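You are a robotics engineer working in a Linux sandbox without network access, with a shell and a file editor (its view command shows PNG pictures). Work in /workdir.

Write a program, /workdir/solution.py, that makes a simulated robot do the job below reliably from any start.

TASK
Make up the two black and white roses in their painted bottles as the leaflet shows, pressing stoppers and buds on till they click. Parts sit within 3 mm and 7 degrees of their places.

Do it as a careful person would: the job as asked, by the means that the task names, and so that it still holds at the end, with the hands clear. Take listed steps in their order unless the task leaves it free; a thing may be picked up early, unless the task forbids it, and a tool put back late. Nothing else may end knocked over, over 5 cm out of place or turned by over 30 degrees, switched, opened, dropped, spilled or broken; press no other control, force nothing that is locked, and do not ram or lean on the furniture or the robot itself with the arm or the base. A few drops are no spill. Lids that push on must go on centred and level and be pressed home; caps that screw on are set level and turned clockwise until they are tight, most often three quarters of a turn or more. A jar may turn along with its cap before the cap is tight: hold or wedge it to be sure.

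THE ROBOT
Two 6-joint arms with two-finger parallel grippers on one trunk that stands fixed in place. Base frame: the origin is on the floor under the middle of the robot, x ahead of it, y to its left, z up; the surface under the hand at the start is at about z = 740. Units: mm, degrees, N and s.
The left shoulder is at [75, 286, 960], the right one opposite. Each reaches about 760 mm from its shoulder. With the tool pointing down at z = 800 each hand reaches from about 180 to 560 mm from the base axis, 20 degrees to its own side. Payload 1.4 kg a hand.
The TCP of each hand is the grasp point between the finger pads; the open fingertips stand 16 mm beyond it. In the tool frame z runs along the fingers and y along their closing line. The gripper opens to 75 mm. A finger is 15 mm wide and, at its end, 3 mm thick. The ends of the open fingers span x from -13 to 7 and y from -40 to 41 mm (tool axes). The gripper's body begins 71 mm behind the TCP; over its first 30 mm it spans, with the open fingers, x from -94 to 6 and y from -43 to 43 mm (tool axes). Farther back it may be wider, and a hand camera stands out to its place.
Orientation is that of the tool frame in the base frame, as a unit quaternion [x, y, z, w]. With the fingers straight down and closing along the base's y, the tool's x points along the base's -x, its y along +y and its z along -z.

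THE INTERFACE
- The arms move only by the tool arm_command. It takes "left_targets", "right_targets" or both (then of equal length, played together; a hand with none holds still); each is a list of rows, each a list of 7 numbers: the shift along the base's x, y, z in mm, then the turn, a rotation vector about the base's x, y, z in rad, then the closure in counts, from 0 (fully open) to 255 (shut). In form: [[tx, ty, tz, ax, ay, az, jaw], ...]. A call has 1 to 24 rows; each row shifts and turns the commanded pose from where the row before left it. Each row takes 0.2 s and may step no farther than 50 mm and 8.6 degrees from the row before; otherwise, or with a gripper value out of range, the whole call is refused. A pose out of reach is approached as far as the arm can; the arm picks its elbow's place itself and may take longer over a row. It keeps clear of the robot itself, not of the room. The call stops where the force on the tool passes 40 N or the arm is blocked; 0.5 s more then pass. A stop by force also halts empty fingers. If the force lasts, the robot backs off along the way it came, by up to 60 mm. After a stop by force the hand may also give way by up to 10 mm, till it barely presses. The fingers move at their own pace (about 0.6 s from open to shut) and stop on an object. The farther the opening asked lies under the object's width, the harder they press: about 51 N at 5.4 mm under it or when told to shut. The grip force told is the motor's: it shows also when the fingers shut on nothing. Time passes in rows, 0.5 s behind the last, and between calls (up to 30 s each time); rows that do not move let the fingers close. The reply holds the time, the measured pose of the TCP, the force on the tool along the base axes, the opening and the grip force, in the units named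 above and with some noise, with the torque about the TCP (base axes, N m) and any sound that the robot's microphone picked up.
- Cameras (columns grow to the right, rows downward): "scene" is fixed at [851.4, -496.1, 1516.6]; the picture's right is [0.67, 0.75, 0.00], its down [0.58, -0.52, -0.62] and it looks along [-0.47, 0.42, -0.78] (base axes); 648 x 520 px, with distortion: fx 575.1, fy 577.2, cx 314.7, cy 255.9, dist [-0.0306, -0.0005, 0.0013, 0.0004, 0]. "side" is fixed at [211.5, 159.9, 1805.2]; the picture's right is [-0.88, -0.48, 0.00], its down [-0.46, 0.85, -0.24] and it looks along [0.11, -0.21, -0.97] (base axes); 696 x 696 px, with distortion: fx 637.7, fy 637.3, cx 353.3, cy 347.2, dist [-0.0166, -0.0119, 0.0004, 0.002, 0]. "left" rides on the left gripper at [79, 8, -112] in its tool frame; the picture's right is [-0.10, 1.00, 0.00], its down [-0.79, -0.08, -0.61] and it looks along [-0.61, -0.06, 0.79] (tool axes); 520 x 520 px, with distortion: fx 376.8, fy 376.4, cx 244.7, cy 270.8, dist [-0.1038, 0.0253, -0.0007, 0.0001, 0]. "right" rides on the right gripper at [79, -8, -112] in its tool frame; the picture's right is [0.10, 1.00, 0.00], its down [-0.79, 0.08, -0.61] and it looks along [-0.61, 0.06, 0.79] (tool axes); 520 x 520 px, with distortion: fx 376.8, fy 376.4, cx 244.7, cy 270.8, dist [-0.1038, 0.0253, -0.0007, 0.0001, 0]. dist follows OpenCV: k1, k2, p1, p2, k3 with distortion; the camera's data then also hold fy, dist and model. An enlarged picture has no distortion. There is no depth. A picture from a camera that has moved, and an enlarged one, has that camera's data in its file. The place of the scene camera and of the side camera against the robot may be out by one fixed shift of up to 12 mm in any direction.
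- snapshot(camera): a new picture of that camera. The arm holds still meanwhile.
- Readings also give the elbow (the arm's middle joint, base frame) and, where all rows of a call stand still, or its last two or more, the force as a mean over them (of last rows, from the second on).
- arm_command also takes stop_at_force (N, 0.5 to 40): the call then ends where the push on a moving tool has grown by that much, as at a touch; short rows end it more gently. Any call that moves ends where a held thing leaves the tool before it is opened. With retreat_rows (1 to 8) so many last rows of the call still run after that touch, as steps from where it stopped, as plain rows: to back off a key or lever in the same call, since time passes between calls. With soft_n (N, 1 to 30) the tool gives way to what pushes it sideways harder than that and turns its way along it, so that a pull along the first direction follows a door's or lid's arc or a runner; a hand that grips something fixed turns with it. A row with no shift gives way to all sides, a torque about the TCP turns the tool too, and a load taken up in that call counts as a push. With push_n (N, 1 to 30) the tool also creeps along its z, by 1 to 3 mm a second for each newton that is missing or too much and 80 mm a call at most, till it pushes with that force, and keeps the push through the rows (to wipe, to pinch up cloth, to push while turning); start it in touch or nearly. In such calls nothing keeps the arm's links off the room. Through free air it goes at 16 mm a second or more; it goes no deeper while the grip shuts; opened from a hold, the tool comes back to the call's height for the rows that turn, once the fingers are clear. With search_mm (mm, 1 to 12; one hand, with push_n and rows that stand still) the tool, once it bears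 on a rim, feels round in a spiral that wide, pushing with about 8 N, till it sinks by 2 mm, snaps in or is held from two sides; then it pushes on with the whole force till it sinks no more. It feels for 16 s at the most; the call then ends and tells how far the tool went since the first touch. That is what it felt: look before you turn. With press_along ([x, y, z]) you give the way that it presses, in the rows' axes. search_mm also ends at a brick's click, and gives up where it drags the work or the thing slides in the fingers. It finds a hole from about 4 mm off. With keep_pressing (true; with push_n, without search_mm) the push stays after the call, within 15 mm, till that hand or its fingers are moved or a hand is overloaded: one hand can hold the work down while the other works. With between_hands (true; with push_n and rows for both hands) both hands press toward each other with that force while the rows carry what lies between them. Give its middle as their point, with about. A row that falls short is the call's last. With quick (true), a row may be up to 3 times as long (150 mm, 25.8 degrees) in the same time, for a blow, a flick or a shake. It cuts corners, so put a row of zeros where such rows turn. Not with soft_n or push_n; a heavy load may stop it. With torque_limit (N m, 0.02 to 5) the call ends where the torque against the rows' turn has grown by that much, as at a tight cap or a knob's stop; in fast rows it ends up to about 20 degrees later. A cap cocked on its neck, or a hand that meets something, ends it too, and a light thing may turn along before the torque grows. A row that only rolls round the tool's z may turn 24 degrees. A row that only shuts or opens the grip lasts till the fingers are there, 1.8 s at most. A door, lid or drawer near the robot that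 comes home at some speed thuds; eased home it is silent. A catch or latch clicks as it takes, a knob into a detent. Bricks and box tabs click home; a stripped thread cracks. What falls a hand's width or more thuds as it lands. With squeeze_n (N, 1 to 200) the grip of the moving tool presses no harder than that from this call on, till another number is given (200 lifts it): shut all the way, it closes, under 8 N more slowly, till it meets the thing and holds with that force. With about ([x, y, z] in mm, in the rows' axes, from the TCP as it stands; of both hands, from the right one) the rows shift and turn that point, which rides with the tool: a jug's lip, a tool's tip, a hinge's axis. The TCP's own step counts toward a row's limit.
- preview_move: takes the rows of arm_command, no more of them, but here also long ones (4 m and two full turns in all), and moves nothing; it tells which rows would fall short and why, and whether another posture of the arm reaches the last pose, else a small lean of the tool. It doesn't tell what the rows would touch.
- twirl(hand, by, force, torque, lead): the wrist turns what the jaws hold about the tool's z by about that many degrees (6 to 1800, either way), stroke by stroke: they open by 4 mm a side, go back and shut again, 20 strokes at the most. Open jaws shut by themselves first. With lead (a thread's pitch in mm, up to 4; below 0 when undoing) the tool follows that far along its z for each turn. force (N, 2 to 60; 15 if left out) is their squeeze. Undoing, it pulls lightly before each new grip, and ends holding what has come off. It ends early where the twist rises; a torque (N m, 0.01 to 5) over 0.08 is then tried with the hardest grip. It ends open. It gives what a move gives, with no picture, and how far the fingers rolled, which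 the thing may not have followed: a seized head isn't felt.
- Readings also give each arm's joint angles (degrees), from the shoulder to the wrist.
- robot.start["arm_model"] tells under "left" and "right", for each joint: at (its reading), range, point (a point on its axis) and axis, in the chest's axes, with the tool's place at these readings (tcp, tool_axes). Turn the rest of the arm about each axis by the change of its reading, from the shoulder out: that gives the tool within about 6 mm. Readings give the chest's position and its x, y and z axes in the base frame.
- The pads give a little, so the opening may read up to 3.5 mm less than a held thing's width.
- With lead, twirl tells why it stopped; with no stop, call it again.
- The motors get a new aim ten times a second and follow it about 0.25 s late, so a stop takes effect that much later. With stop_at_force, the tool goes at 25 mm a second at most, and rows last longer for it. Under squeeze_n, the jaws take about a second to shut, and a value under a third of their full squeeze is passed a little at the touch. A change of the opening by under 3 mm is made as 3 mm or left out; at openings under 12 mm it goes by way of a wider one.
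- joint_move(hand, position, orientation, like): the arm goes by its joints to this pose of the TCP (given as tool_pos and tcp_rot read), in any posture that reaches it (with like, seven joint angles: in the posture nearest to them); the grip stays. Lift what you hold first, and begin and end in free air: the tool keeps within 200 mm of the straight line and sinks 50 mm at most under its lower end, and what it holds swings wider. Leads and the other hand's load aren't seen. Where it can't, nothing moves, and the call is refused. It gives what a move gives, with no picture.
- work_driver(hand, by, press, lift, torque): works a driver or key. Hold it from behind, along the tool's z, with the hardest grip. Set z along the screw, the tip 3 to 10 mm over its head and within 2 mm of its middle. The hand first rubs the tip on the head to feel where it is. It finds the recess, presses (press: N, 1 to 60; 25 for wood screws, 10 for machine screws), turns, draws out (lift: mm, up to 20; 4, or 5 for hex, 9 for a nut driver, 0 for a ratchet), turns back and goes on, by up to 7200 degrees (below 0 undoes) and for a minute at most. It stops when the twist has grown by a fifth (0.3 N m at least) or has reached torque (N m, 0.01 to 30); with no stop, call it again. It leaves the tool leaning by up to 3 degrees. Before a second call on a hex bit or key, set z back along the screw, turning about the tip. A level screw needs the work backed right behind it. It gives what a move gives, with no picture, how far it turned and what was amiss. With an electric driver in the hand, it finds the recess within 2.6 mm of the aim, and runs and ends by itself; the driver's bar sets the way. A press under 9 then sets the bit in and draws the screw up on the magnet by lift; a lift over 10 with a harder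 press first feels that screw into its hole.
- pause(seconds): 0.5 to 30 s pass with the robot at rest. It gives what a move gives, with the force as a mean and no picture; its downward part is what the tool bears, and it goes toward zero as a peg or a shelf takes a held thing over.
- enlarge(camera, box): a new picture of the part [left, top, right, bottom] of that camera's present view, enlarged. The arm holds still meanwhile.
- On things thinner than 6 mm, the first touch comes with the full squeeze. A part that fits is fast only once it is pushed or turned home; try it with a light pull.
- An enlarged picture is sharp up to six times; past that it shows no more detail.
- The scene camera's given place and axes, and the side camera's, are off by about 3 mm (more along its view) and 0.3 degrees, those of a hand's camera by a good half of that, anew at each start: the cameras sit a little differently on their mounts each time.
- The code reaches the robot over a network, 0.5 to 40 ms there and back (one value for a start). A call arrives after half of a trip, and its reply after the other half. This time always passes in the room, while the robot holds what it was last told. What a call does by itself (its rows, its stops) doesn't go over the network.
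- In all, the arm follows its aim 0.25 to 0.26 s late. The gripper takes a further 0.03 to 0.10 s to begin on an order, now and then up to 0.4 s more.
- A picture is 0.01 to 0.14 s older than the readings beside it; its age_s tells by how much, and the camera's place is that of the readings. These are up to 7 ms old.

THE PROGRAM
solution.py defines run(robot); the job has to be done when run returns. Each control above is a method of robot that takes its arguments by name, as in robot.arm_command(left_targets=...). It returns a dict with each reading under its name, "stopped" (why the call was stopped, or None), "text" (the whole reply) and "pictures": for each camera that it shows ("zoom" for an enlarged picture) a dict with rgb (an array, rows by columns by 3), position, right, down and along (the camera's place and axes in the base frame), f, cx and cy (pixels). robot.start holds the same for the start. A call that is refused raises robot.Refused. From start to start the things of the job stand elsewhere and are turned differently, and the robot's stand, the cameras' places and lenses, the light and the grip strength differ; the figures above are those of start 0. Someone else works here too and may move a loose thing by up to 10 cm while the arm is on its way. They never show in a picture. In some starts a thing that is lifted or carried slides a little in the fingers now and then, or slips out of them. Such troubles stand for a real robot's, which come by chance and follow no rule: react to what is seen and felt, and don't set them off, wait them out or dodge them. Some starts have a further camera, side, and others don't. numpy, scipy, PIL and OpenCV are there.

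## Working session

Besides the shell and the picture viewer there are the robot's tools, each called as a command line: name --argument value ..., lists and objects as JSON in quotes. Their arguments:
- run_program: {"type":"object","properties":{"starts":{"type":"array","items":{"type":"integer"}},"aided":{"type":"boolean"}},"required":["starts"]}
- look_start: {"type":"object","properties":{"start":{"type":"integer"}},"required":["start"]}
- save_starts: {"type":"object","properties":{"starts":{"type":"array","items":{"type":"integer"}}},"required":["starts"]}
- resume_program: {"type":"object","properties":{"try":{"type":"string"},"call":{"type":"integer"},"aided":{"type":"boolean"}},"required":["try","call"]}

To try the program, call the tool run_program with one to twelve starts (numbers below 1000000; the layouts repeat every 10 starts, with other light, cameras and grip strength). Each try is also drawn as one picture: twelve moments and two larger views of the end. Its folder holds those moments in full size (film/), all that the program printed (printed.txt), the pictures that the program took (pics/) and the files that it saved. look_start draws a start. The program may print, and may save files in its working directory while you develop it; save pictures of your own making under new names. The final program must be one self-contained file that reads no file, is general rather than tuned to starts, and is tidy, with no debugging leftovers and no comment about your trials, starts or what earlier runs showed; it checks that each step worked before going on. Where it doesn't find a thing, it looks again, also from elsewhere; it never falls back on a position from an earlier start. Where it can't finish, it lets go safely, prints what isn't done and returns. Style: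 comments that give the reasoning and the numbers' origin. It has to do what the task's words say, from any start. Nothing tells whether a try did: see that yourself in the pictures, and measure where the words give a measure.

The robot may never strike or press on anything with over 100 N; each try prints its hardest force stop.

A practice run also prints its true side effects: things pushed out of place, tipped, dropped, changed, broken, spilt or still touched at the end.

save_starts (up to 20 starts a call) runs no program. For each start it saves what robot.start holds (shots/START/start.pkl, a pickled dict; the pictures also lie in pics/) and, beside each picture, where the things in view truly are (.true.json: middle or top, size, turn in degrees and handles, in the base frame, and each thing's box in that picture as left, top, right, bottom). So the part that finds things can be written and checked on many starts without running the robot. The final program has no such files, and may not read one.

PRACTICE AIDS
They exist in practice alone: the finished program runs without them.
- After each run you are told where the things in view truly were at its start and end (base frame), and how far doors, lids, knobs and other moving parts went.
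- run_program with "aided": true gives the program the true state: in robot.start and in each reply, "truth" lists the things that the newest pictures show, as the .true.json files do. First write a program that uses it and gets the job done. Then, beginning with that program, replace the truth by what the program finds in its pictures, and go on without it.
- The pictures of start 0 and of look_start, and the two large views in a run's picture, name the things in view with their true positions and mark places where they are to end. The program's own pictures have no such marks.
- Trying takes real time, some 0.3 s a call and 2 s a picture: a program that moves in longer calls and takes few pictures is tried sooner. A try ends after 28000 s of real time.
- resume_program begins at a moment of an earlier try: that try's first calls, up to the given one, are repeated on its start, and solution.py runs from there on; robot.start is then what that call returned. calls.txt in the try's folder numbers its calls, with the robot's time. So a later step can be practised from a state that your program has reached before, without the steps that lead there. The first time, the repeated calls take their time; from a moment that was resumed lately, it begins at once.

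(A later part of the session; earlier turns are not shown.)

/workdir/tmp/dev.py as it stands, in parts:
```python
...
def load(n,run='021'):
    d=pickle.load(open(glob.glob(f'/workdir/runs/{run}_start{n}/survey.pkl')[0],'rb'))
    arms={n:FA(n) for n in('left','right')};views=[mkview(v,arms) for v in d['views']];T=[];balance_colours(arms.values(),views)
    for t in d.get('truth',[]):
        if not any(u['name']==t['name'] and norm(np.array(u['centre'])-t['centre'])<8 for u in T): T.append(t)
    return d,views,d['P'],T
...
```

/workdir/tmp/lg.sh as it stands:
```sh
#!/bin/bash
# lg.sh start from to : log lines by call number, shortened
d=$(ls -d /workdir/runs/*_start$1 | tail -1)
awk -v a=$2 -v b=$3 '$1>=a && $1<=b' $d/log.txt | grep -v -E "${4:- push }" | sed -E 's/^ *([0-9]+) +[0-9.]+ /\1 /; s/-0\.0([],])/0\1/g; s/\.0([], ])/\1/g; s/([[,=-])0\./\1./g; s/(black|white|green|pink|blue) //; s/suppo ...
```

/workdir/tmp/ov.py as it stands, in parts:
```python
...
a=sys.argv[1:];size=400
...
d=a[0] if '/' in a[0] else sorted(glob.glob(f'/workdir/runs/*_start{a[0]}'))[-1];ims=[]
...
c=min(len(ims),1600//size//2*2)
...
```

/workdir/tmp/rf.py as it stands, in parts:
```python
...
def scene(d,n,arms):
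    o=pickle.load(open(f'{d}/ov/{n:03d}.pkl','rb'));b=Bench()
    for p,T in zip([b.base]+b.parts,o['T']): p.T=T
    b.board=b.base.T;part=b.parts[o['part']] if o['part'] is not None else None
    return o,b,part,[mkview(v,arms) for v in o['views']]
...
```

```bash
cd /workdir; tmp/lg.sh 158 650 720 | head -40; ls runs/031_start163 runs/031_start163/film | head -60; cat tmp/ov.py; cat tmp/spy.py
```

```text
656 compare sleeve S[[.67,.69],[.78,.79],[.76,.71]] V[[.6,.59],[.21,.24],[.7,.61]] fits=1 moved=[-.2,-.2,1.2,0,-.3,4.1] host=[-.2,-.4,1.4,.1,-.4,0] slip=[-1.1,0,-1.8] #67
656 check sleeve off=[-.5,.1,-.1,-.1,.1,0] tilt=1 
656 attempt calyx 
661 inspect calyx S[.8] moved=[.3,.9,-.5] tilt=60.1 #68
661 plan calyx arm=right pitch=-80.9 width=22.1 opening=38.1 drop=None cost=34.7 goal=[378.9,-162.8,755.2] tilt=59.1 
666 approach calyx S.71 V[.76] moved=[-1.1,.5,.1,.5,.3,.3] #69
676 at grasp miss=[-.2,-.2,-1,.1,.3,-.4] 
677 shut gap=18.3 grip=14.1 
679 grip calyx S[.18,.18] V[.58] moved=[-3.9,0,-2.8,-.2,2.5,.1] gap=18.3 #70
679 replan drop=None cost=7.8 goal=[373,-160.9,755.2] slid=[1.4,0,.9,-.5,-.1,-.1] 
680 cut short why=stopped in row 9 (right hand): the held thing left the tool; the commanded pose is now the measured one force=[.5,-.3,-.5] 
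682 TROUBLE what=Trouble('the calyx slipped out of the fingers') where=['<lambda>2438', 'advance2401', 'set_aside2158', 'move1944', 'go468', 'play410', 'mind_load419'] 
682 attempt calyx 
runs/031_start163:
calls.pkl
calls.txt
ck
film
film.png
locals.txt
log.txt
ov
pics
printed.txt
solution.py
survey.pkl
survey1279.pkl
survey1343.pkl
survey1406.pkl
survey1471.pkl
survey1535.pkl
survey1600.pkl
survey1669.pkl
survey1734.pkl
survey954.pkl

runs/031_start163/film:
00_0s.png
01_54s.png
02_170s.png
03_264s.png
04_515s.png
05_795s.png
06_1088s.png
07_1346s.png
08_1837s.png
09_2266s.png
10_2940s.png
11_3111s.png
import sys,glob,cv2,numpy as np
# ov.py start n1 n2 ... [sSIZE] : contact sheet of overlays
a=sys.argv[1:];size=400
if a[-1][0]=='s': size=int(a.pop()[1:])
d=a[0] if '/' in a[0] else sorted(glob.glob(f'/workdir/runs/*_start{a[0]}'))[-1];ims=[]
for n in a[1:]:
    im=cv2.imread(f'{d}/ov/{int(n):03d}.jpg')
    for i in range(0,im.shape[1],520):
        t=cv2.resize(im[:,i:i+520],(size,size),interpolation=cv2.INTER_AREA);cv2.putText(t,n,(4,18),0,.6,(0,255,255),2);ims.append(t)
c=min(len(ims),1600//size//2*2)
while len(ims)%c: ims.append(ims[0]*0)
cv2.imwrite('/workdir/tmp/a.png',np.vstack([np.hstack(ims[i:i+c]) for i in range(0,len(ims),c)]))


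import pickle,time
class Spy:
    def __init__(s,robot):
        s.r=robot;s.start=robot.start;s.Refused=robot.Refused;s.calls=0;s.truth={};s.log=[];s.clock=0
        s.note(robot.start)
    def note(s,rep):
        for t in rep.get('truth') or []: s.truth[(t['name'],tuple(t.get('centre',())))]=t
        s.latest=rep.get('truth') or getattr(s,'latest',[]);s.clock=rep.get('clock',s.clock)
    def __getattr__(s,n):
        f=getattr(s.r,n)
        def g(**k):
            rep=f(**k);s.calls+=1;s.note(rep);s.log.append((n,k,{a:b for a,b in rep.items() if a!='pictures'}));return rep
        return g
def vd(v): return dict(rgb=v.rgb,K=v.K,T=v.T,arm=v.arm.name,q=v.q,screens=[s.corners for s in v.screens])
def dump(arms,views,name,**kw):
    pickle.dump(dict(start={k:v for k,v in arms[0].robot.start.items()},views=[vd(v) for v in views],**kw),open(name,'wb'))
import io,os,sys,traceback,copy
NOTES=[];SPY=[None];SHOTS=[0]
def overlay(view,bodies,others):
    im=(255*(view.rgb/255.)**.7).astype(np.uint8).copy()
    for b,c in zip(bodies,((255,0,0),(0,255,255),(255,255,0))):
        if b is None or b.T is None: continue
        P,_=b.outline(view,[o for o in others if o is not b and o is not None and o.T is not None],260)
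        for x,y in view.project(P+getattr(view,'slips',{}).get(id(b.shape),0))[0]: cv2.circle(im,(int(x*16),int(y*16)),10,c,-1,16,4)
    return im
TR=[0]
def note(tag,*things,**kw):
    if tag=='slip':
        things[1].__dict__.setdefault('slips',{})[id(things[0].shape)]=things[2];return
    if tag=='survey':
        vs=kw.pop('views');P=kw.pop('points',None)
        if SPY[0]:
            job=JOB[0];dump(job.arms,vs,'survey.pkl' if P is not None else 'survey%d.pkl'%SPY[0].calls,errs=[a.errors.values for a in job.arms],P=P,truth=list(SPY[0].truth.values()))
    if tag=='lump' and SPY[0]: return
    if tag=='attempt' and SPY[0]: checkpoint(JOB[0])
    if tag=='TROUBLE':
        TR[0]+=1
        if TR[0]>globals().get('MAXT',99): open('log.txt','a').write('%d TROUBLE %s\n'%(SPY[0].calls,kw));raise KeyboardInterrupt('too many troubles')
    bodies=kw.pop('bodies',None)
    views=[v for v in things if isinstance(v,View)];parts=[p for p in things if isinstance(p,Part)]
    s=SPY[0];line='%4d %6.1f %s %s '%(s.calls if s else 0,s.clock if s else 0,tag,' '.join(map(str,parts)))
    for k,v in kw.items():
        line+='%s=%s '%(k,v if isinstance(v,(str,bool,np.bool_)) or v is None else str(np.round(np.asarray(v,float),2 if k in('support','seen') else 1).tolist()).replace(' ',''))
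    if views and s:
        os.makedirs('ov',exist_ok=True);SHOTS[0]+=1;line+='#%d'%SHOTS[0]
        b=bodies or parts[:1];rest=[p for p in JOB[0].bench.parts if p.done and p is not parts[0].host and all(p.shape is not c.shape for c in b)]
        ims=[cv2.resize(overlay(v,b,b+rest),(520,520)) for v in views]
        cv2.imwrite('ov/%03d.jpg'%SHOTS[0],np.hstack(ims)[...,::-1])
        job=JOB[0]
        pickle.dump(dict(tag=tag,views=[vd(v) for v in views],part=job.bench.parts.index(parts[0]) if parts and parts[0] in job.bench.parts else None,
            T=[p.T for p in [job.bench.base]+job.bench.parts],tools=[a.tool for a in job.arms],bodies=[c.T for c in b],done=[p.done for p in job.bench.parts]),open('ov/%03d.pkl'%SHOTS[0],'wb'))
    if s: open('log.txt','a').write(line+'\n')
    else: print(line)
JOB=[None]
class Pk(pickle.Pickler):
    def persistent_id(s,o):
        if isinstance(o,Spy) or type(o).__name__=="Fake": return 'robot'
        if isinstance(o,type) and globals().get(o.__name__) is o: return 'G'+o.__name__
        if isinstance(o,(Kind,Shape)):
            for n,v in globals().items():
                if v is o: return 'G'+n
                if isinstance(v,Kind) and v.shape is o: return 'S'+n
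        if isinstance(o,View): return 'none'
class Up(pickle.Unpickler):
    def persistent_load(s,p): return SPY[0] if p=='robot' else None if p=='none' else globals()[p[1:]] if p[0]=='G' else globals()[p[1:]].shape
def checkpoint(job):
    os.makedirs('ck',exist_ok=True);Pk(open('ck/%d.pkl'%SPY[0].calls,'wb')).dump((job,SPY[0].calls))
def restore(path):
    job,calls=Up(open(path,'rb')).load();JOB[0]=job
    if SPY[0]: SPY[0].calls=calls
    return job
```

```bash
cd /workdir; python3 tmp/ov.py 163 132 133 137 s390; cp tmp/a.png tmp/b.png; python3 tmp/ov.py 158 69 70 s390;  cp tmp/a.png tmp/c.png; python3 tmp/ov.py 153 95 96 s390; python3 -c "
import cv2,numpy as np
b=cv2.imread('tmp/b.png');c=cv2.imread('tmp/c.png');a=cv2.imread('tmp/a.png')
print(b.shape,c.shape,a.shape)
cv2.imwrite('tmp/d.png',np.vstack([b[:390],np.hstack([c,a])]))"
```

```text
(390, 1560, 3) (390, 780, 3) (390, 780, 3)
```

View /workdir/tmp/d.png

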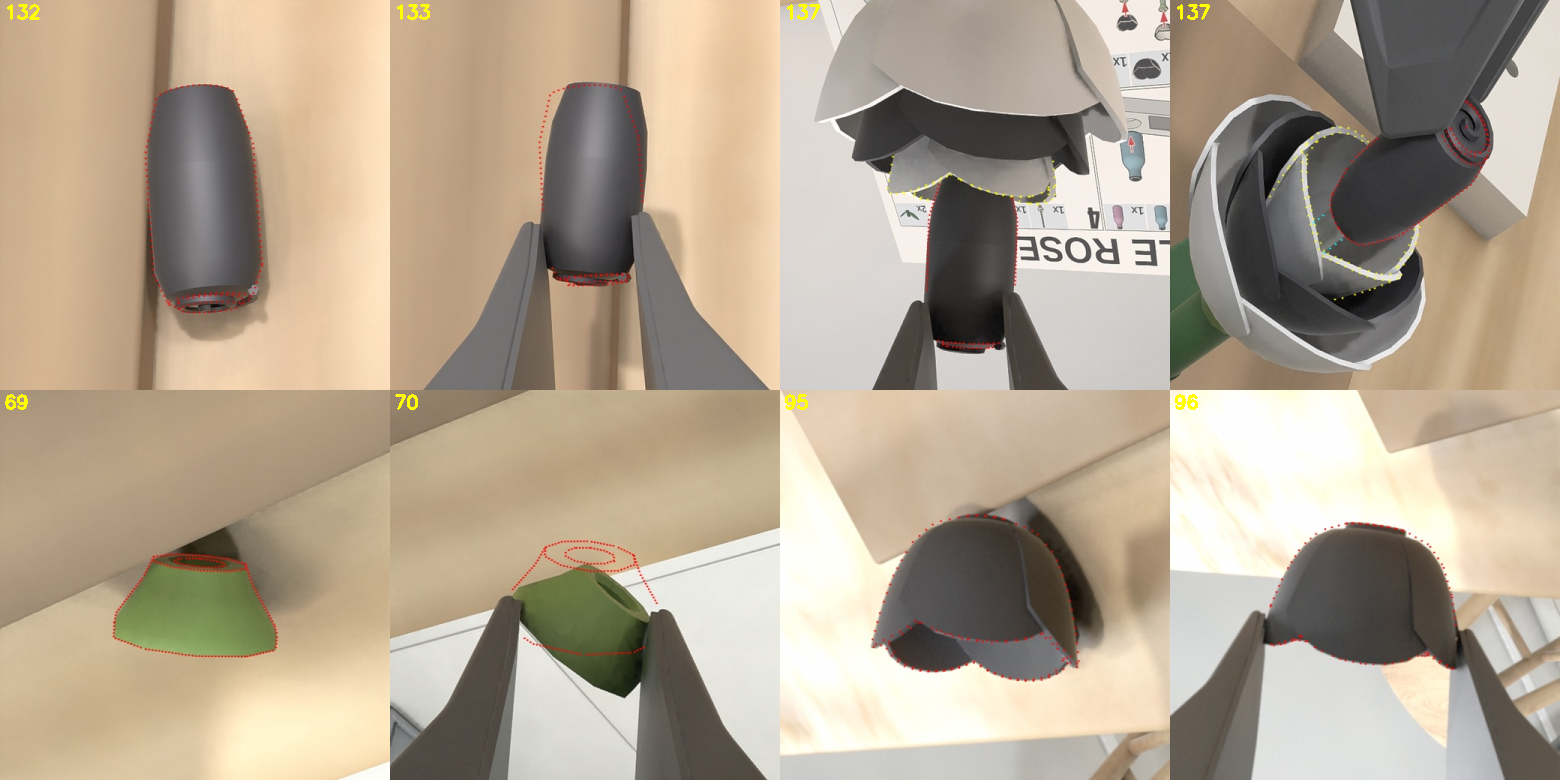

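```bash
cd /workdir/tmp; cat t151.py; cat dev.py; grep -n "TIP\b" ../src/*.py | head -20; cat ../src/e_plan.py
```

```text
import re
from t83 import *
out=[]
for d in sorted(glob.glob('/workdir/runs/02[679]_start*')+glob.glob('/workdir/runs/031_start*')):
    run,s=d.split('/')[-1].split('_start');L=[l.split() for l in open(d+'/log.txt')]
    att=[i for i,w in enumerate(L) if len(w)>2 and w[2]=='attempt']
    J=dict((c,j) for j,c in ck(int(s),0,9999,run))
    for a,b in zip(att,att[1:]):
        seg=L[a:b];txt=[' '.join(w) for w in seg];T='\n'.join(txt)
        if ' shut ' not in T or ' plan ' not in T or int(L[b][0]) not in J: continue
        pl=J[int(L[b][0])].plan;h=pl.hold;g=pl.grasp
        tip=carry(g,TIP*Z);z=g[:3,2]
        # point of the axis under the fingers' middle line
        t=np.clip(np.linalg.lstsq(np.c_[Z,-z],tip,rcond=None)[0][0],*h.heights)
        bite=(tip-t*Z)@z
        f=lambda p:re.search(p,T)[1]
        out.append(dict(run=run,s=s,c=int(L[a][0]),name=' '.join(L[a][4:]),bite=bite,re=' replan ' in T,cost=float(f(r' plan .*cost=(\S+)')),drop=f(r' plan .*drop=(\S+)'),dg=float(f(r'shut +gap=(\S+)'))-h.width,w=h.width,
          pitch=float(f(r'pitch=(\S+)')),tilt=float(f(r'inspect.*tilt=(\S+)')),slip=bool(re.search('slid in|slipped',T)),miss=f(r'at grasp +miss=\[([^,]*,[^,]*,[^,]*)')))
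pickle.dump(out,open('bites.pkl','wb'))
import os,sys,glob;os.environ['OPENBLAS_NUM_THREADS']='1'
exec(compile(open('/workdir/solution.py').read(),'/workdir/solution.py','exec'))
np.set_printoptions(precision=2,suppress=True,linewidth=200)
def last(s='*',n=0): return sorted(glob.glob(f'/workdir/runs/*_start{s}'))[-1-n]
class Fake:
    def __init__(s,start): s.start=start
class FA:
    def __init__(s,name): s.name=name;s.q=s.slack=None;s.balance=np.ones(3)
    def solids(s): return []
def mkview(d,arms):
    v=View(dict(rgb=d['rgb'],f=d['K'][0,0],fy=d['K'][1,1],cx=d['K'][0,2],cy=d['K'][1,2]),d['T'],arms[d['arm']])
    v.q=d['q'];v.screens=[Solid(c) for c in d['screens']]
    return v
def sheet(ims,fn='a.png',cols=3):
    ims=list(ims)
    while len(ims)%cols: ims.append(ims[0]*0)
    cv2.imwrite('/workdir/tmp/'+fn,np.vstack([np.hstack(ims[i:i+cols]) for i in range(0,len(ims),cols)])[...,::-1])
def load(n,run='021'):
    d=pickle.load(open(glob.glob(f'/workdir/runs/{run}_start{n}/survey.pkl')[0],'rb'))
    arms={n:FA(n) for n in('left','right')};views=[mkview(v,arms) for v in d['views']];T=[];balance_colours(arms.values(),views)
    for t in d.get('truth',[]):
        if not any(u['name']==t['name'] and norm(np.array(u['centre'])-t['centre'])<8 for u in T): T.append(t)
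    return d,views,d['P'],T
def cks(s,run='*'): return sorted(glob.glob(sorted(glob.glob(f'/workdir/runs/{run}_start{s}'))[-1]+'/ck/*.pkl'),key=lambda f:int(f.split('/')[-1][:-4]))
../src/d_solid.py:68:TIP = 16.0
../src/d_solid.py:78:        cuts = [[(x, side * (gap / 2 + y), TIP - d) for x in (back, FINGER_FRONT) for y in (0, thick)]
../src/d_solid.py:94:            out += [(x, s * (gap / 2 + r), TIP - depth, r) for s in (1, -1)]
../src/h_kit.py:69:        places = np.outer(rng.uniform(*self.heights, count), Z) - (TIP - self.bite + short)[:, None] * R[..., 2]
../src/m_work.py:212:            slid = pose(about(Y, swung), (TIP - 5) * Z - slide * tool[2, :3]) @ pose(p=(5 - TIP) * Z)

# --------------------------------------------------------------------------------------
# Free space and paths.
# --------------------------------------------------------------------------------------

class Space:
    """What one arm, with a given opening and load, has to keep clear of."""

    SPARE = 3.0         # degrees kept from the joints' ends: a command runs ahead of its joint

    def __init__(self, arm, solids, other=None, gap=None, load=None, others_way=()):
        self.arm, self.solids = arm, TRUNK + list(solids)
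        self.hand = hand_spheres(max(arm.gap, OPEN * (1 - arm.jaw / 255)) if gap is None else gap, arm.side)
        if load is not None:
            self.hand = np.vstack([self.hand, np.c_[load, np.full(len(load), 1.0)]])
        self.other = None
        if other is not None:
            postures = np.array([other.q, *others_way])
            centres, sizes = Space(other, []).spheres(postures)
            self.other = centres.reshape(-1, 3), np.tile(sizes, len(postures))

    def spheres(self, q):
        errors = self.arm.errors
        true = q + errors.bend(q)
        links, radii = link_spheres(errors.chain, true)
        hand = carry(errors.chain.forward(true), self.hand[:, :3])
        return np.concatenate([hand, links], -2), np.r_[self.hand[:, 3], radii]

    def within_limits(self, q):
        low, high = self.arm.limits.T
        with np.errstate(invalid="ignore"):
            # With the elbow nearly straight, small moves of the tool need big ones of the joints.
            return ((q > low + self.SPARE) & (q < high - self.SPARE)).all(-1) & (q[..., 2] > 40)

    def gaps(self, q, far=30.0):
        """The clearance in each of the postures q (n x 6); -99 where the joints cannot go."""
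        out = np.full(len(q), -99.0)
        valid = np.flatnonzero(self.within_limits(q))
        for rows in np.array_split(valid, len(valid) // 400 + 1) if len(valid) else []:
            points, radii = self.spheres(q[rows])
            out[rows] = clearance(self.solids, points, radii, far)
            if self.other is not None:
                out[rows] = np.minimum(out[rows], self.gaps_to_other(points, radii))
        return out

    def gaps_to_other(self, points, radii):
        # The controller demands some 30 mm more between the arms than these spheres need, so every
        # third of the small ones will do.
        centres, sizes = self.other
        own, others = ((r > 13) | (np.arange(len(r)) % 3 == 0) for r in (radii, sizes))
        others &= ((centres > points.min((0, 1)) - 150) & (centres < points.max((0, 1)) + 150)).all(1)
        points, radii, centres, sizes = points[:, own], radii[own], centres[others], sizes[others]
        square = (points ** 2).sum(-1)[..., None] + (centres ** 2).sum(-1) - 2 * points @ centres.T
        return (np.sqrt(np.maximum(square, 0)) - sizes - radii[:, None]).min((1, 2), initial=np.inf) - 30

    def line(self, a, b):
        """Postures from a to b, so close together that no point of the hand moves over some 10 mm."""
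        sweep = np.abs(b - a) @ [8, 8, 7, 4, 3, 2]
        return np.linspace(a, b, int(sweep / 14) + 2)

    def path(self, goal, rng, margin=14.0):
        """Waypoints to the goal: a straight line of the joints if that is free, else two random trees."""
        start = self.arm.q
        low, high = self.arm.limits.T
        start = np.clip(start, low + self.SPARE + 0.1, high - self.SPARE - 0.1)
        start[2] = max(start[2], 40.1)
        ends = np.array([start, goal])
        end_gaps, ease = self.gaps(ends), 1

        def free_part(a, b):
            """The free postures from a toward b. Near its ends a path may be as tight as they are."""
            line = self.line(a, b)
            away = np.abs(line[:, None] - ends) @ [8, 8, 7, 4, 3, 2]
            need = np.minimum(margin, (end_gaps - 0.5 * ease + 0.1 / ease * away).min(1))
            blocked = np.flatnonzero(self.gaps(line, margin + 1) < need)
            return (line, True) if not len(blocked) else (line[:blocked[0]], False)

        if end_gaps[1] < -50:
            raise Trouble("the %s arm cannot reach that far" % self.arm.name)
        if free_part(start, goal)[1]:
            return [goal]
        trees = [[[start]], [[goal]]]
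        for count in range(900):
            ease = 1 + count // 150         # the way out of a narrow place may stay narrow for long
            own, far = trees[count % 2], trees[1 - count % 2]
            aim = start + (goal - start) * rng.uniform() + rng.normal([0, -10, -8, 5, 0, 0], [18, 15, 18, 20, 20, 25])
            branch = min(own, key=lambda b: norm(b[-1] - aim))
            if count % 6 > 3:
                # Out of a narrow place the tool gets best by a straight shift, mostly upward.
                branch = own[rng.integers(len(own))]
                aim = self.arm.errors.joints(shifted(self.arm.errors.tool(branch[-1]), rng.normal([0, 0, 45], 40)))
                if np.isnan(aim).any():
                    continue
            line, _ = free_part(branch[-1], aim)
            if len(line) < 5:
                continue
            own.append(branch + [line[-3]])
            match = min(far, key=lambda b: norm(b[-1] - own[-1][-1]))
            if free_part(own[-1][-1], match[-1])[1]:
                way = own[-1] + match[::-1]
                way = way[::-1] if count % 2 else way
                short = [0]
                while short[-1] < len(way) - 1:
                    i = short[-1]
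                    short.append(next(j for j in range(len(way) - 1, i, -1) if j == i + 1 or free_part(way[i], way[j])[1]))
                return [way[i] for i in short[1:]]
        raise Trouble("no free path for the %s arm" % self.arm.name)
```

```bash
cd /workdir; python3 -c "
import cv2,numpy as np,glob
ims=[cv2.imread(sorted(glob.glob('runs/031_start%d/pics/*scene.png'%s))[0]) for s in (153,158,163,152)]
cv2.imwrite('tmp/a.png',np.vstack([np.hstack(ims[:2]),np.hstack(ims[2:])]))" || ls runs/031_start153/pics | head
```

```text
(no output)
```

View /workdir/tmp/a.png

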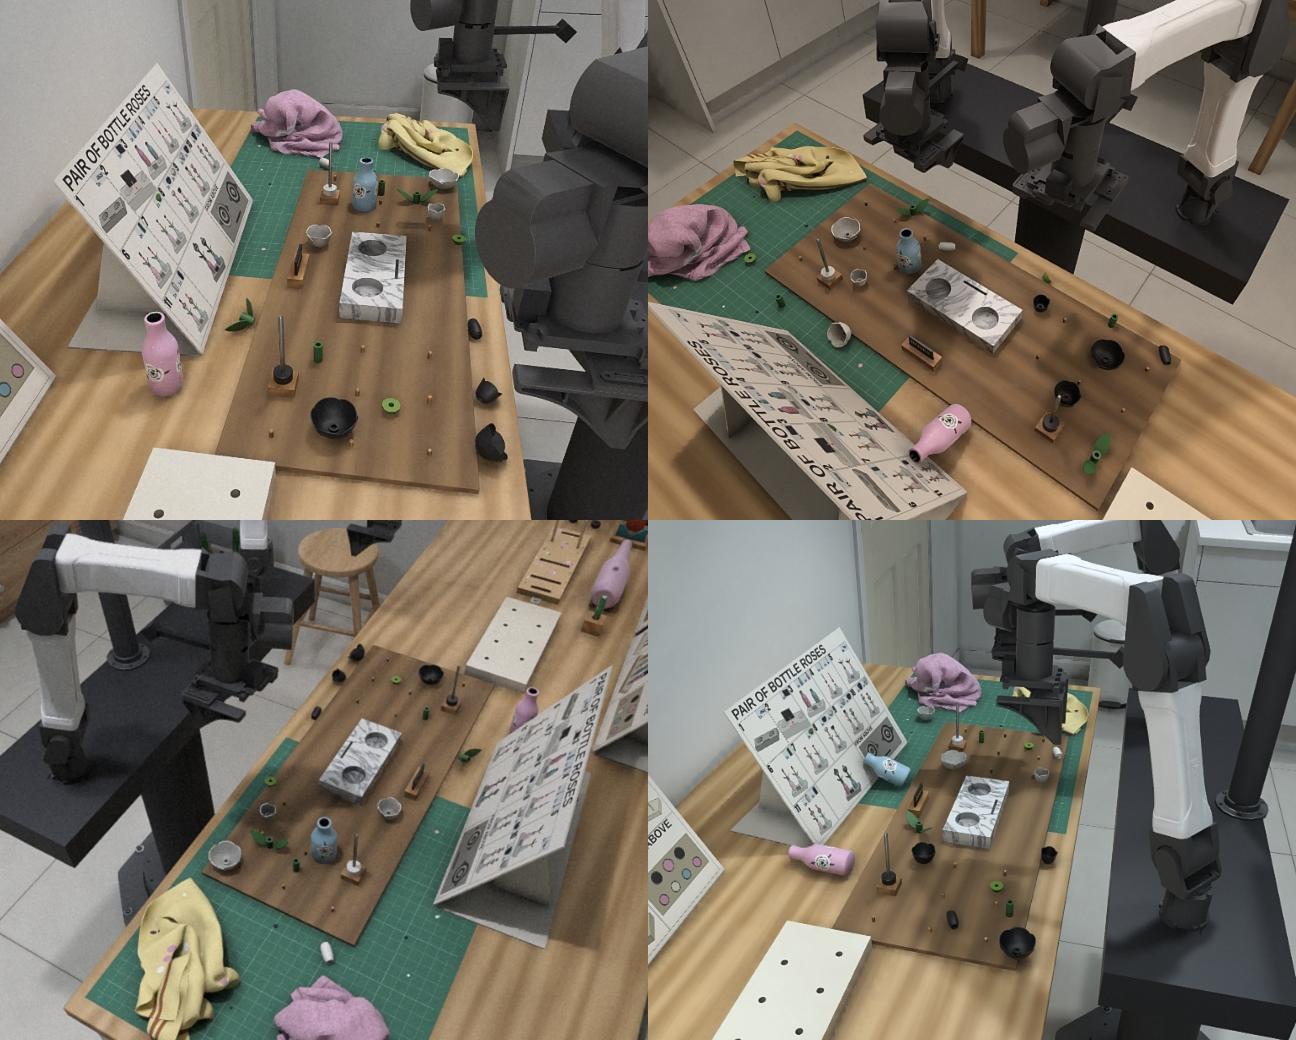

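```bash
cd /workdir; sed -n 60,113p src/d_solid.py; cd tmp; python3 -c "
import pickle,numpy as np,collections
B=pickle.load(open('bites.pkl','rb'))
print(len(B))
for name in ('bud','calyx','small cup','medium cup','large cup'):
    R=[b for b in B if b['name']==name]
    up=[b for b in R if b['tilt']<15]
    print(name,len(R),'upright',len(up),'slips',sum(b['slip'] for b in up),'min bite %.1f'%min(b['bite'] for b in up),'dg min %.1f'%min(b['dg'] for b in up))
    for b in R:
        if b['tilt']>=15: print('   ',b['run'],b['s'],b['c'],'tilt %d pitch %d bite %.1f cost %d drop %s dg %.1f'%(b['tilt'],b['pitch'],b['bite'],b['cost'],b['drop'],b['dg']),b['miss'],'RE'*b['re'],'SLIP'*b['slip'])
" | cut -c1-120
```

```text
            a, b = solid.low - pad, solid.high + pad
            near = np.flatnonzero((z < b[2]) & (z > a[2]) & (y > a[1]) & (y < b[1]) & (x > a[0]) & (x < b[0]))
            gap[near] = np.minimum(gap[near], solid.distance(flat[near]) - reach[near])
    return gap.reshape(points.shape[:-1]).min(-1)


# The gripper in its tool frame, measured in the other hand's pictures. A finger is a
# triangle with a straight edge on the camera's side, and it thickens toward its root.
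TIP = 16.0
FINGER_DEPTH = [0, 32, 57, 75, 84]                  # from the tip
FINGER_THICK = [2.2, 7.4, 17, 24, 24]
FINGER_BACK = [-5.5, -35, -60, -94, -94]            # x of the slanted edge
FINGER_FRONT = 6.0


def finger_solids(gap):
    out = []
    for side in (1, -1):
        cuts = [[(x, side * (gap / 2 + y), TIP - d) for x in (back, FINGER_FRONT) for y in (0, thick)]
                for d, thick, back in zip(FINGER_DEPTH, FINGER_THICK, FINGER_BACK)]
        out += [Solid(cuts[0] + cuts[1]), Solid(cuts[1] + cuts[2]), Solid(cuts[2] + cuts[3] + cuts[4])]
    return out


HAND_SOLIDS = [box((-96, 8), (-45, 45), (-97, -66)), turned([(32, -95), (32, -215)], (-44, 0))]


def hand_spheres(gap, side):
    """Spheres (x, y, z, radius) that fill the fingers, the gripper's body and its camera."""
    out = []
    for depth in (1.2, 4, 8, 13, 19, 26, 34, 43, 53, 64, 75):
        r = np.interp(depth, FINGER_DEPTH, FINGER_THICK) / 2 + 0.02 * depth
        back = np.interp(depth, FINGER_DEPTH, FINGER_BACK)
        for x in np.linspace(back + 0.8 * r, FINGER_FRONT - 0.8 * r, 3 if depth < 10 else 5):
            out += [(x, s * (gap / 2 + r), TIP - depth, r) for s in (1, -1)]
    out += [(x, y, -82, 19) for x in (-81, -56, -32, -7) for y in (-30, 0, 30)]
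    out += [(-44, 0, z, 34) for z in (-110, -140, -170)] + [(-82, 0, -105, 18)]
    out += [(x, 4 * side, -128, 14) for x in (5, 30, 55)] + [(88, 8 * side, -123, 30)]
    return np.array(out, float)


def link_spheres(chain, q):
    """Centres (..., n, 3) and radii of spheres round the upper arm, forearm and wrist."""
    _, points, axes = chain.frames(q)
    shoulder, elbow, wrist, cross = (points[..., i, :] for i in (1, 2, 3, 4))
    centres = [shoulder + (elbow - shoulder) * 0.8]
    centres += [elbow + (wrist - elbow) * t for t in np.linspace(0, 1, 6)]
    centres += [(wrist + cross) / 2, cross + 45 * chain.side * axes[..., 4, :]]
    return np.stack(centres, -2), np.array([42, 62, 58, 52, 48, 45, 45, 48, 42.0])


# The robot's own shelf, post and shoulders, with the room that its controller demands round them.
TRUNK = [box((-70, 178), (-410, 410), (830, 905)), box((-70, 115), (-95, 95), (0, 840)),
         turned([(42, 890), (42, 1900)], (-30, 0)), *(turned([(85, 890), (85, 1020)], (65, y)) for y in (300, -300))]
971
bud 90 upright 1 slips 0 min bite 4.0 dg min -1.0
    026 53 1300 tilt 90 pitch 86 bite 1.4 cost 23 drop None dg -0.8 0.2,-0.2,-0.5  
    026 53 1328 tilt 89 pitch -68 bite 4.0 cost 27 drop 0.5 dg -1.1 -0.7,0.3,0.1  
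    026 53 1383 tilt 90 pitch 64 bite 4.0 cost 26 drop None dg -1.1 0.3,0.0,-0.4  
    026 56 1006 tilt 90 pitch -55 bite 2.1 cost 37 drop 0.5 dg -1.0 0.3,-0.4,-0.5  
    026 56 1066 tilt 90 pitch 105 bite 3.3 cost 18 drop None dg -1.0 -0.3,-0.2,-0.4  
    026 60 1327 tilt 90 pitch -66 bite 4.0 cost 30 drop 0.5 dg -1.1 -0.4,-0.4,0.0  
    026 61 1268 tilt 89 pitch -54 bite 2.0 cost 62 drop 0.5 dg -1.3 0.3,0.7,-0.5  
    026 62 1398 tilt 90 pitch -64 bite 4.0 cost 28 drop 0.5 dg -1.0 -0.2,-0.5,-0.3  
    026 63 1528 tilt 89 pitch -68 bite 0.7 cost 48 drop 0.5 dg -1.2 0.0,-0.4,-0.2  
    026 63 1587 tilt 90 pitch 64 bite 2.8 cost 34 drop None dg -1.0 0.2,-0.0,0.2  
    026 64 935 tilt 89 pitch 86 bite 4.0 cost 15 drop None dg -1.1 -0.6,0.7,0.2  
    026 64 959 tilt 91 pitch -67 bite 0.8 cost 36 drop 0.5 dg -1.3 0.3,0.1,-0.7  
    026 65 1113 tilt 90 pitch -69 bite 4.0 cost 31 drop 0.5 dg -0.8 0.0,-0.7,0.2  
    026 66 991 tilt 90 pitch -64 bite 4.0 cost 38 drop 0.5 dg -1.0 -0.4,-0.5,0.2  SLIP
    026 66 1012 tilt 89 pitch -54 bite 2.0 cost 41 drop 0.5 dg -1.5 -0.3,-1.0,-1.0  
    026 66 1131 tilt 89 pitch -85 bite 4.0 cost 15 drop None dg -1.0 -0.5,-0.0,-0.9  
    026 67 1222 tilt 90 pitch -59 bite 4.0 cost 29 drop 0.5 dg -1.2 0.2,-0.8,0.7  
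    026 67 1286 tilt 89 pitch -99 bite 3.1 cost 35 drop None dg -0.8 -0.3,0.2,-0.6  
    026 68 1426 tilt 89 pitch 95 bite 4.0 cost 16 drop None dg -0.6 0.7,-0.5,0.3  
    026 68 1452 tilt 90 pitch -63 bite 3.0 cost 31 drop 0.5 dg -0.9 -0.2,0.6,-0.6  
    026 69 1163 tilt 90 pitch 88 bite 3.9 cost 15 drop None dg -1.0 -0.3,-0.4,-0.5  
    026 69 1189 tilt 89 pitch -64 bite 4.0 cost 26 drop 0.5 dg -0.8 -0.6,-0.7,-0.4  
    027 70 1180 tilt 90 pitch -64 bite 4.0 cost 33 drop 0.5 dg -1.0 -0.3,-0.7,0.3  
    027 71 977 tilt 89 pitch 91 bite 5.0 cost 42 drop None dg -0.9 0.0,-0.3,-0.8  
    027 71 1002 tilt 90 pitch -63 bite 4.0 cost 36 drop 0.5 dg -0.9 -0.4,0.8,-1.0  
    027 71 1055 tilt 90 pitch 91 bite 4.0 cost 14 drop None dg -0.9 -0.8,0.4,-0.6  
    027 72 1064 tilt 90 pitch -67 bite 4.0 cost 26 drop 0.5 dg -0.7 -0.2,0.4,-0.6  
    027 73 1266 tilt 89 pitch 94 bite 0.8 cost 25 drop None dg -1.3 0.5,-0.2,-0.3  
    027 73 1291 tilt 90 pitch -68 bite 2.8 cost 30 drop 0.5 dg -1.1 -0.4,0.5,-0.9  
    027 73 1341 tilt 88 pitch 52 bite 0.7 cost 35 drop None dg -1.9 0.3,-0.7,0.5  SLIP
    027 73 1364 tilt 88 pitch 71 bite 1.3 cost 27 drop None dg -1.1 -0.1,-0.3,-0.8  
    027 74 1222 tilt 90 pitch 89 bite 4.0 cost 16 drop None dg -1.0 0.8,0.0,0.3  
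    027 74 1245 tilt 90 pitch -62 bite 3.9 cost 42 drop 0.5 dg -0.8 0.1,-0.4,-0.3  
    027 74 1419 tilt 90 pitch -89 bite 1.2 cost 28 drop None dg -0.8 -0.6,-0.1,-0.3  
    027 75 1020 tilt 90 pitch -68 bite 4.0 cost 29 drop 0.5 dg -1.0 -0.7,0.6,-0.2  
    027 76 878 tilt 90 pitch -63 bite 4.0 cost 36 drop 0.5 dg -1.0 0.2,1.0,-0.4  
    027 76 926 tilt 90 pitch -101 bite 4.0 cost 15 drop None dg -1.0 0.7,-0.2,0.1  
    027 77 1105 tilt 90 pitch -55 bite 4.0 cost 27 drop 0.5 dg -1.0 -0.7,0.2,0.3  
    027 77 1156 tilt 90 pitch -100 bite 4.0 cost 38 drop None dg -1.0 0.2,0.9,-0.4  
    027 78 1208 tilt 90 pitch 93 bite 1.4 cost 22 drop None dg -0.7 0.2,0.9,-0.7  
    027 78 1236 tilt 89 pitch -69 bite 3.1 cost 29 drop 0.5 dg -0.9 0.2,-0.9,-0.7  
    027 79 1045 tilt 90 pitch 90 bite 4.0 cost 14 drop None dg -0.9 0.5,0.4,0.5  
    027 79 1074 tilt 90 pitch -67 bite 4.0 cost 26 drop 0.5 dg -0.9 -0.7,-0.3,-0.5  
    027 82 1066 tilt 90 pitch -68 bite 4.0 cost 28 drop 0.5 dg -0.9 0.1,-0.5,0.7  
    027 82 1116 tilt 90 pitch -97 bite 4.0 cost 15 drop None dg -0.9 -0.6,0.4,-0.8  
    027 83 1350 tilt 90 pitch 88 bite 2.2 cost 26 drop None dg -0.8 -0.0,-0.2,-0.4  
    027 83 1372 tilt 90 pitch -65 bite 4.0 cost 26 drop 0.5 dg -0.8 0.2,0.7,0.6  
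    027 83 1431 tilt 89 pitch 59 bite 4.0 cost 26 drop None dg -1.1 0.1,-0.5,0.3  
    029 140 1232 tilt 89 pitch -63 bite 3.8 cost 35 drop 0.5 dg -1.1 -1.1,-0.6,-1.3  
    029 140 1290 tilt 90 pitch 92 bite 3.0 cost 21 drop None dg -0.8 0.2,-0.0,0.8  
    029 141 1082 tilt 90 pitch 88 bite 5.0 cost 44 drop None dg -1.0 -0.4,-0.1,-0.9  
    029 141 1111 tilt 90 pitch -69 bite 4.0 cost 39 drop 0.5 dg -1.0 -0.3,0.8,0.2  
    029 141 1163 tilt 90 pitch 106 bite 4.0 cost 17 drop None dg -0.7 -0.2,1.0,0.1  
    029 142 1266 tilt 89 pitch -66 bite 4.0 cost 26 drop 0.5 dg -0.9 0.4,0.2,0.3  
    029 143 1298 tilt 89 pitch -94 bite 1.7 cost 33 drop None dg -0.8 0.3,0.2,0.4  
    029 143 1327 tilt 89 pitch -69 bite 0.8 cost 49 drop 0.5 dg -1.0 0.3,0.4,0.7  
    029 143 1377 tilt 89 pitch 62 bite 2.8 cost 25 drop None dg -0.8 0.4,0.7,-0.1  
    029 144 940 tilt 88 pitch 87 bite 4.1 cost 17 drop None dg -0.9 -0.3,0.0,-0.5  
    029 144 964 tilt 89 pitch -66 bite 4.0 cost 30 drop 0.5 dg -1.1 -0.4,-0.3,-0.8  
    029 145 1003 tilt 90 pitch -65 bite 4.0 cost 31 drop 0.5 dg -1.1 -0.3,-0.7,0.4  
    029 146 1040 tilt 90 pitch -59 bite 4.0 cost 38 drop 0.5 dg -0.8 -0.5,-0.2,-0.3  
    029 147 1174 tilt 90 pitch -63 bite 4.0 cost 30 drop 0.5 dg -1.0 -0.2,-0.0,-0.5  
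    029 147 1229 tilt 90 pitch -99 bite 1.1 cost 33 drop None dg -0.8 -0.3,0.3,-0.8  
    029 147 1255 tilt 90 pitch -102 bite 4.0 cost 17 drop None dg -1.0 -0.5,0.3,0.5  
    029 149 1018 tilt 90 pitch 87 bite 4.0 cost 18 drop None dg -0.6 -0.7,0.3,0.7  
    029 149 1045 tilt 90 pitch -63 bite 4.0 cost 26 drop 0.5 dg -0.9 0.0,-0.6,-0.7  
    029 151 974 tilt 89 pitch 93 bite 4.9 cost 42 drop None dg -0.9 0.1,-0.2,-0.3  
    029 151 1003 tilt 89 pitch -65 bite 3.4 cost 29 drop 0.5 dg -0.9 0.2,-0.7,0.0  
    029 151 1057 tilt 90 pitch 89 bite 4.0 cost 13 drop None dg -0.7 0.2,-0.6,0.4  
    029 161 881 tilt 89 pitch -59 bite 1.3 cost 77 drop 0.5 dg -1.2 0.2,0.4,0.6  
    029 161 940 tilt 89 pitch 88 bite 4.0 cost 13 drop None dg -1.0 0.1,-0.2,-0.7  
    031 150 1116 tilt 90 pitch -69 bite 4.0 cost 30 drop 0.5 dg -1.0 -0.1,0.8,-0.2  
    031 150 1173 tilt 90 pitch 82 bite 4.0 cost 14 drop None dg -0.6 0.4,-0.0,0.0  
    031 152 1317 tilt 89 pitch -65 bite 3.4 cost 28 drop 0.5 dg -1.0 0.2,-0.0,0.5  
    031 154 888 tilt 90 pitch 95 bite 3.9 cost 20 drop None dg -0.6 -0.1,0.4,-0.4  
    031 154 911 tilt 90 pitch -60 bite 1.3 cost 39 drop 0.5 dg -1.0 -0.8,0.2,-0.9  
    031 155 1274 tilt 90 pitch -65 bite 4.0 cost 30 drop 0.5 dg -0.9 -0.5,0.7,0.4  
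    031 156 999 tilt 90 pitch -56 bite 4.0 cost 35 drop 0.5 dg -1.0 -0.7,-0.6,-0.1  
    031 156 1052 tilt 90 pitch 96 bite 4.0 cost 13 drop None dg -1.0 -0.7,-0.6,-0.9  
    031 157 1063 tilt 89 pitch -58 bite 4.0 cost 27 drop 0.5 dg -0.9 -0.1,0.2,0.5  
    031 157 1115 tilt 89 pitch -95 bite 3.9 cost 24 drop None dg -0.9 0.2,-0.3,0.6  
    031 159 1050 tilt 90 pitch 93 bite 4.0 cost 15 drop None dg -0.8 -0.4,-0.8,-0.5  
    031 159 1077 tilt 90 pitch -64 bite 4.0 cost 27 drop 0.5 dg -1.0 -0.2,0.0,-0.3  
    031 163 1153 tilt 90 pitch -56 bite -2.6 cost 44 drop 0.5 dg -2.2 -0.7,0.4,-1.1 RE SLIP
    031 165 1003 tilt 89 pitch -63 bite 4.0 cost 30 drop 0.5 dg -0.7 -0.2,-0.1,-0.3  
    031 171 977 tilt 89 pitch 86 bite 4.8 cost 46 drop None dg -0.6 0.4,0.4,0.0  
    031 171 1007 tilt 90 pitch -61 bite 4.0 cost 25 drop 0.5 dg -1.0 0.2,0.3,-1.0  
    031 171 1068 tilt 89 pitch -69 bite 1.0 cost 90 drop 0.5 dg -1.2 0.1,-0.2,-0.7  SLIP
    031 171 1087 tilt 89 pitch 92 bite 4.1 cost 14 drop None dg -0.8 -0.3,-0.2,0.4  
calyx 95 upright 91 slips 0 min bite 3.3 dg min -1.6
    026 68 969 tilt 60 pitch 71 bite 0.2 cost 39 drop None dg -1.1 0.8,0.7,-0.1  
    026 68 992 tilt 59 pitch -40 bite 4.0 cost 34 drop 0.5 dg -1.5 -0.3,0.2,-0.3  
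    027 78 629 tilt 60 pitch 74 bite -0.9 cost 42 drop None dg -4.1 -0.7,0.1,-0.5 RE 
    031 158 656 tilt 60 pitch -80 bite -0.4 cost 34 drop None dg -3.8 -0.2,-0.2,-1.0 RE SLIP
small cup 96 upright 82 slips 0 min bite 1.0 dg min -3.6
    026 53 1251 tilt 56 pitch -39 bite 5.0 cost 40 drop 10.5 dg -2.5 -0.0,-0.4,-0.3  
    026 60 83 tilt 57 pitch 76 bite 5.0 cost 28 drop None dg -1.6 0.1,-0.3,-0.4  
    026 60 1287 tilt 55 pitch -39 bite 5.0 cost 26 drop 8.5 dg -3.4 0.3,0.0,-0.6  
    026 63 1464 tilt 55 pitch -47 bite 2.9 cost 41 drop 8.5 dg -2.4 0.0,0.1,-0.5  
    027 70 81 tilt 57 pitch 75 bite 4.9 cost 20 drop None dg -1.7 -0.5,-0.6,-0.0  
    027 70 1137 tilt 55 pitch -35 bite 5.0 cost 25 drop 10.5 dg -3.2 0.3,0.6,-0.5  
    027 73 1207 tilt 56 pitch -52 bite 5.0 cost 39 drop 8.5 dg -1.7 -0.7,-0.7,0.3  
    027 83 1314 tilt 55 pitch -47 bite 5.0 cost 38 drop 10.5 dg -2.5 0.5,-0.0,-0.6  
    029 140 81 tilt 57 pitch 77 bite 5.0 cost 20 drop None dg -1.4 -0.8,0.2,-0.8  
    029 140 1189 tilt 55 pitch -34 bite 4.8 cost 24 drop 8.5 dg -3.4 -0.6,-0.5,-0.9  
    029 143 1251 tilt 55 pitch -46 bite 5.0 cost 39 drop 10.5 dg -3.3 0.4,0.3,-0.8  
    031 150 80 tilt 57 pitch 76 bite 5.0 cost 21 drop None dg -1.8 -0.3,0.5,-0.7  
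    031 150 1080 tilt 55 pitch -34 bite 5.0 cost 22 drop 8.5 dg -3.2 -0.5,-0.4,-0.8  
    031 163 1113 tilt 55 pitch -45 bite 5.0 cost 36 drop 8.5 dg -3.6 0.1,0.3,0.2  
medium cup 103 upright 72 slips 1 min bite 3.9 dg min -4.9
    026 53 1021 tilt 50 pitch 75 bite 5.0 cost 13 drop None dg -3.6 -0.5,0.4,-0.8  
    026 53 1050 tilt 42 pitch -35 bite 5.0 cost 19 drop 6.5 dg -3.6 0.1,-0.1,0.2  
    026 61 1056 tilt 19 pitch -53 bite 4.8 cost 34 drop 6.5 dg -2.4 -0.8,0.1,-3.0  
    026 63 1332 tilt 48 pitch -59 bite 1.0 cost 65 drop 4.5 dg -1.5 0.3,-1.0,-2.3  
    026 65 880 tilt 41 pitch -58 bite 5.0 cost 33 drop 6.5 dg -2.7 0.5,0.2,0.1  
    026 67 981 tilt 54 pitch -93 bite 5.0 cost 18 drop None dg -2.0 -0.1,-1.0,-0.6  
    026 67 1012 tilt 41 pitch 31 bite 5.0 cost 35 drop 6.5 dg -4.5 0.2,0.6,0.7  
    026 68 1207 tilt 48 pitch -87 bite 5.0 cost 17 drop None dg -4.2 0.3,0.2,-0.2  
    026 68 1239 tilt 42 pitch -26 bite 5.0 cost 16 drop 6.5 dg -2.1 -0.2,-0.4,0.2  
    027 71 793 tilt 20 pitch -49 bite 5.0 cost 34 drop 6.5 dg -2.3 0.6,0.1,0.8  
    027 73 997 tilt 51 pitch 56 bite 5.0 cost 11 drop None dg -3.8 0.7,-0.6,1.0  
    027 75 848 tilt 42 pitch -53 bite 5.0 cost 31 drop 6.5 dg -2.7 -0.8,0.5,-0.5  
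    027 77 886 tilt 55 pitch -73 bite 4.6 cost 18 drop None dg -3.8 0.4,-0.5,-0.9  
    027 77 909 tilt 41 pitch -19 bite 5.0 cost 16 drop 6.5 dg -2.4 0.1,0.1,-0.5  
    027 78 979 tilt 49 pitch -82 bite 5.0 cost 16 drop None dg -1.8 0.3,1.0,1.0  
    027 78 1009 tilt 41 pitch -31 bite 5.0 cost 18 drop 6.5 dg -1.8 0.7,0.3,-0.0  
    027 83 1097 tilt 51 pitch 69 bite 4.4 cost 14 drop None dg -1.9 0.4,-0.6,-0.4  
    029 140 1040 tilt 78 pitch 34 bite 4.5 cost 48 drop 6.5 dg -2.4 -0.1,0.2,-0.6  
    029 141 892 tilt 19 pitch -46 bite 5.0 cost 36 drop 6.5 dg -2.2 -0.5,0.4,-0.1  
    029 143 1042 tilt 51 pitch 67 bite 5.0 cost 14 drop None dg -1.7 0.7,-0.2,0.8  
    029 145 806 tilt 41 pitch -53 bite 5.0 cost 32 drop 6.5 dg -2.2 -0.2,0.8,-0.8  
    029 147 951 tilt 54 pitch -78 bite 5.0 cost 15 drop None dg -2.1 -0.3,-0.7,-0.5  
    029 151 788 tilt 19 pitch -52 bite 4.7 cost 33 drop 6.5 dg -2.0 0.3,-0.1,-0.6  
    029 161 716 tilt 20 pitch -52 bite 5.0 cost 35 drop 8.5 dg -2.3 -0.5,0.7,-0.9  
    031 153 831 tilt 52 pitch -59 bite 0.0 cost 76 drop 4.5 dg -1.5 -0.3,-1.5,-3.3  SLIP
    031 155 1110 tilt 41 pitch -55 bite 5.0 cost 31 drop 6.5 dg -2.8 0.3,0.2,-0.8  
    031 157 831 tilt 55 pitch -72 bite 5.2 cost 15 drop None dg -2.9 0.2,-0.5,0.5  
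    031 163 861 tilt 52 pitch 62 bite 5.0 cost 18 drop None dg -3.6 0.6,-0.6,0.3  
    031 163 891 tilt 42 pitch -33 bite 5.0 cost 21 drop 6.5 dg -4.3 -0.1,-0.0,0.4  
    031 165 816 tilt 42 pitch -53 bite 4.7 cost 32 drop 6.5 dg -4.6 0.4,-0.0,0.4  
    031 171 810 tilt 19 pitch -47 bite 5.0 cost 35 drop 6.5 dg -2.3 -0.2,0.9,-0.5  
large cup 94 upright 93 slips 1 min bite 4.7 dg min -5.7
    029 141 784 tilt 28 pitch -38 bite 5.0 cost 14 drop 0.5 dg -1.8 -0.1,-0.2,0.3  
```

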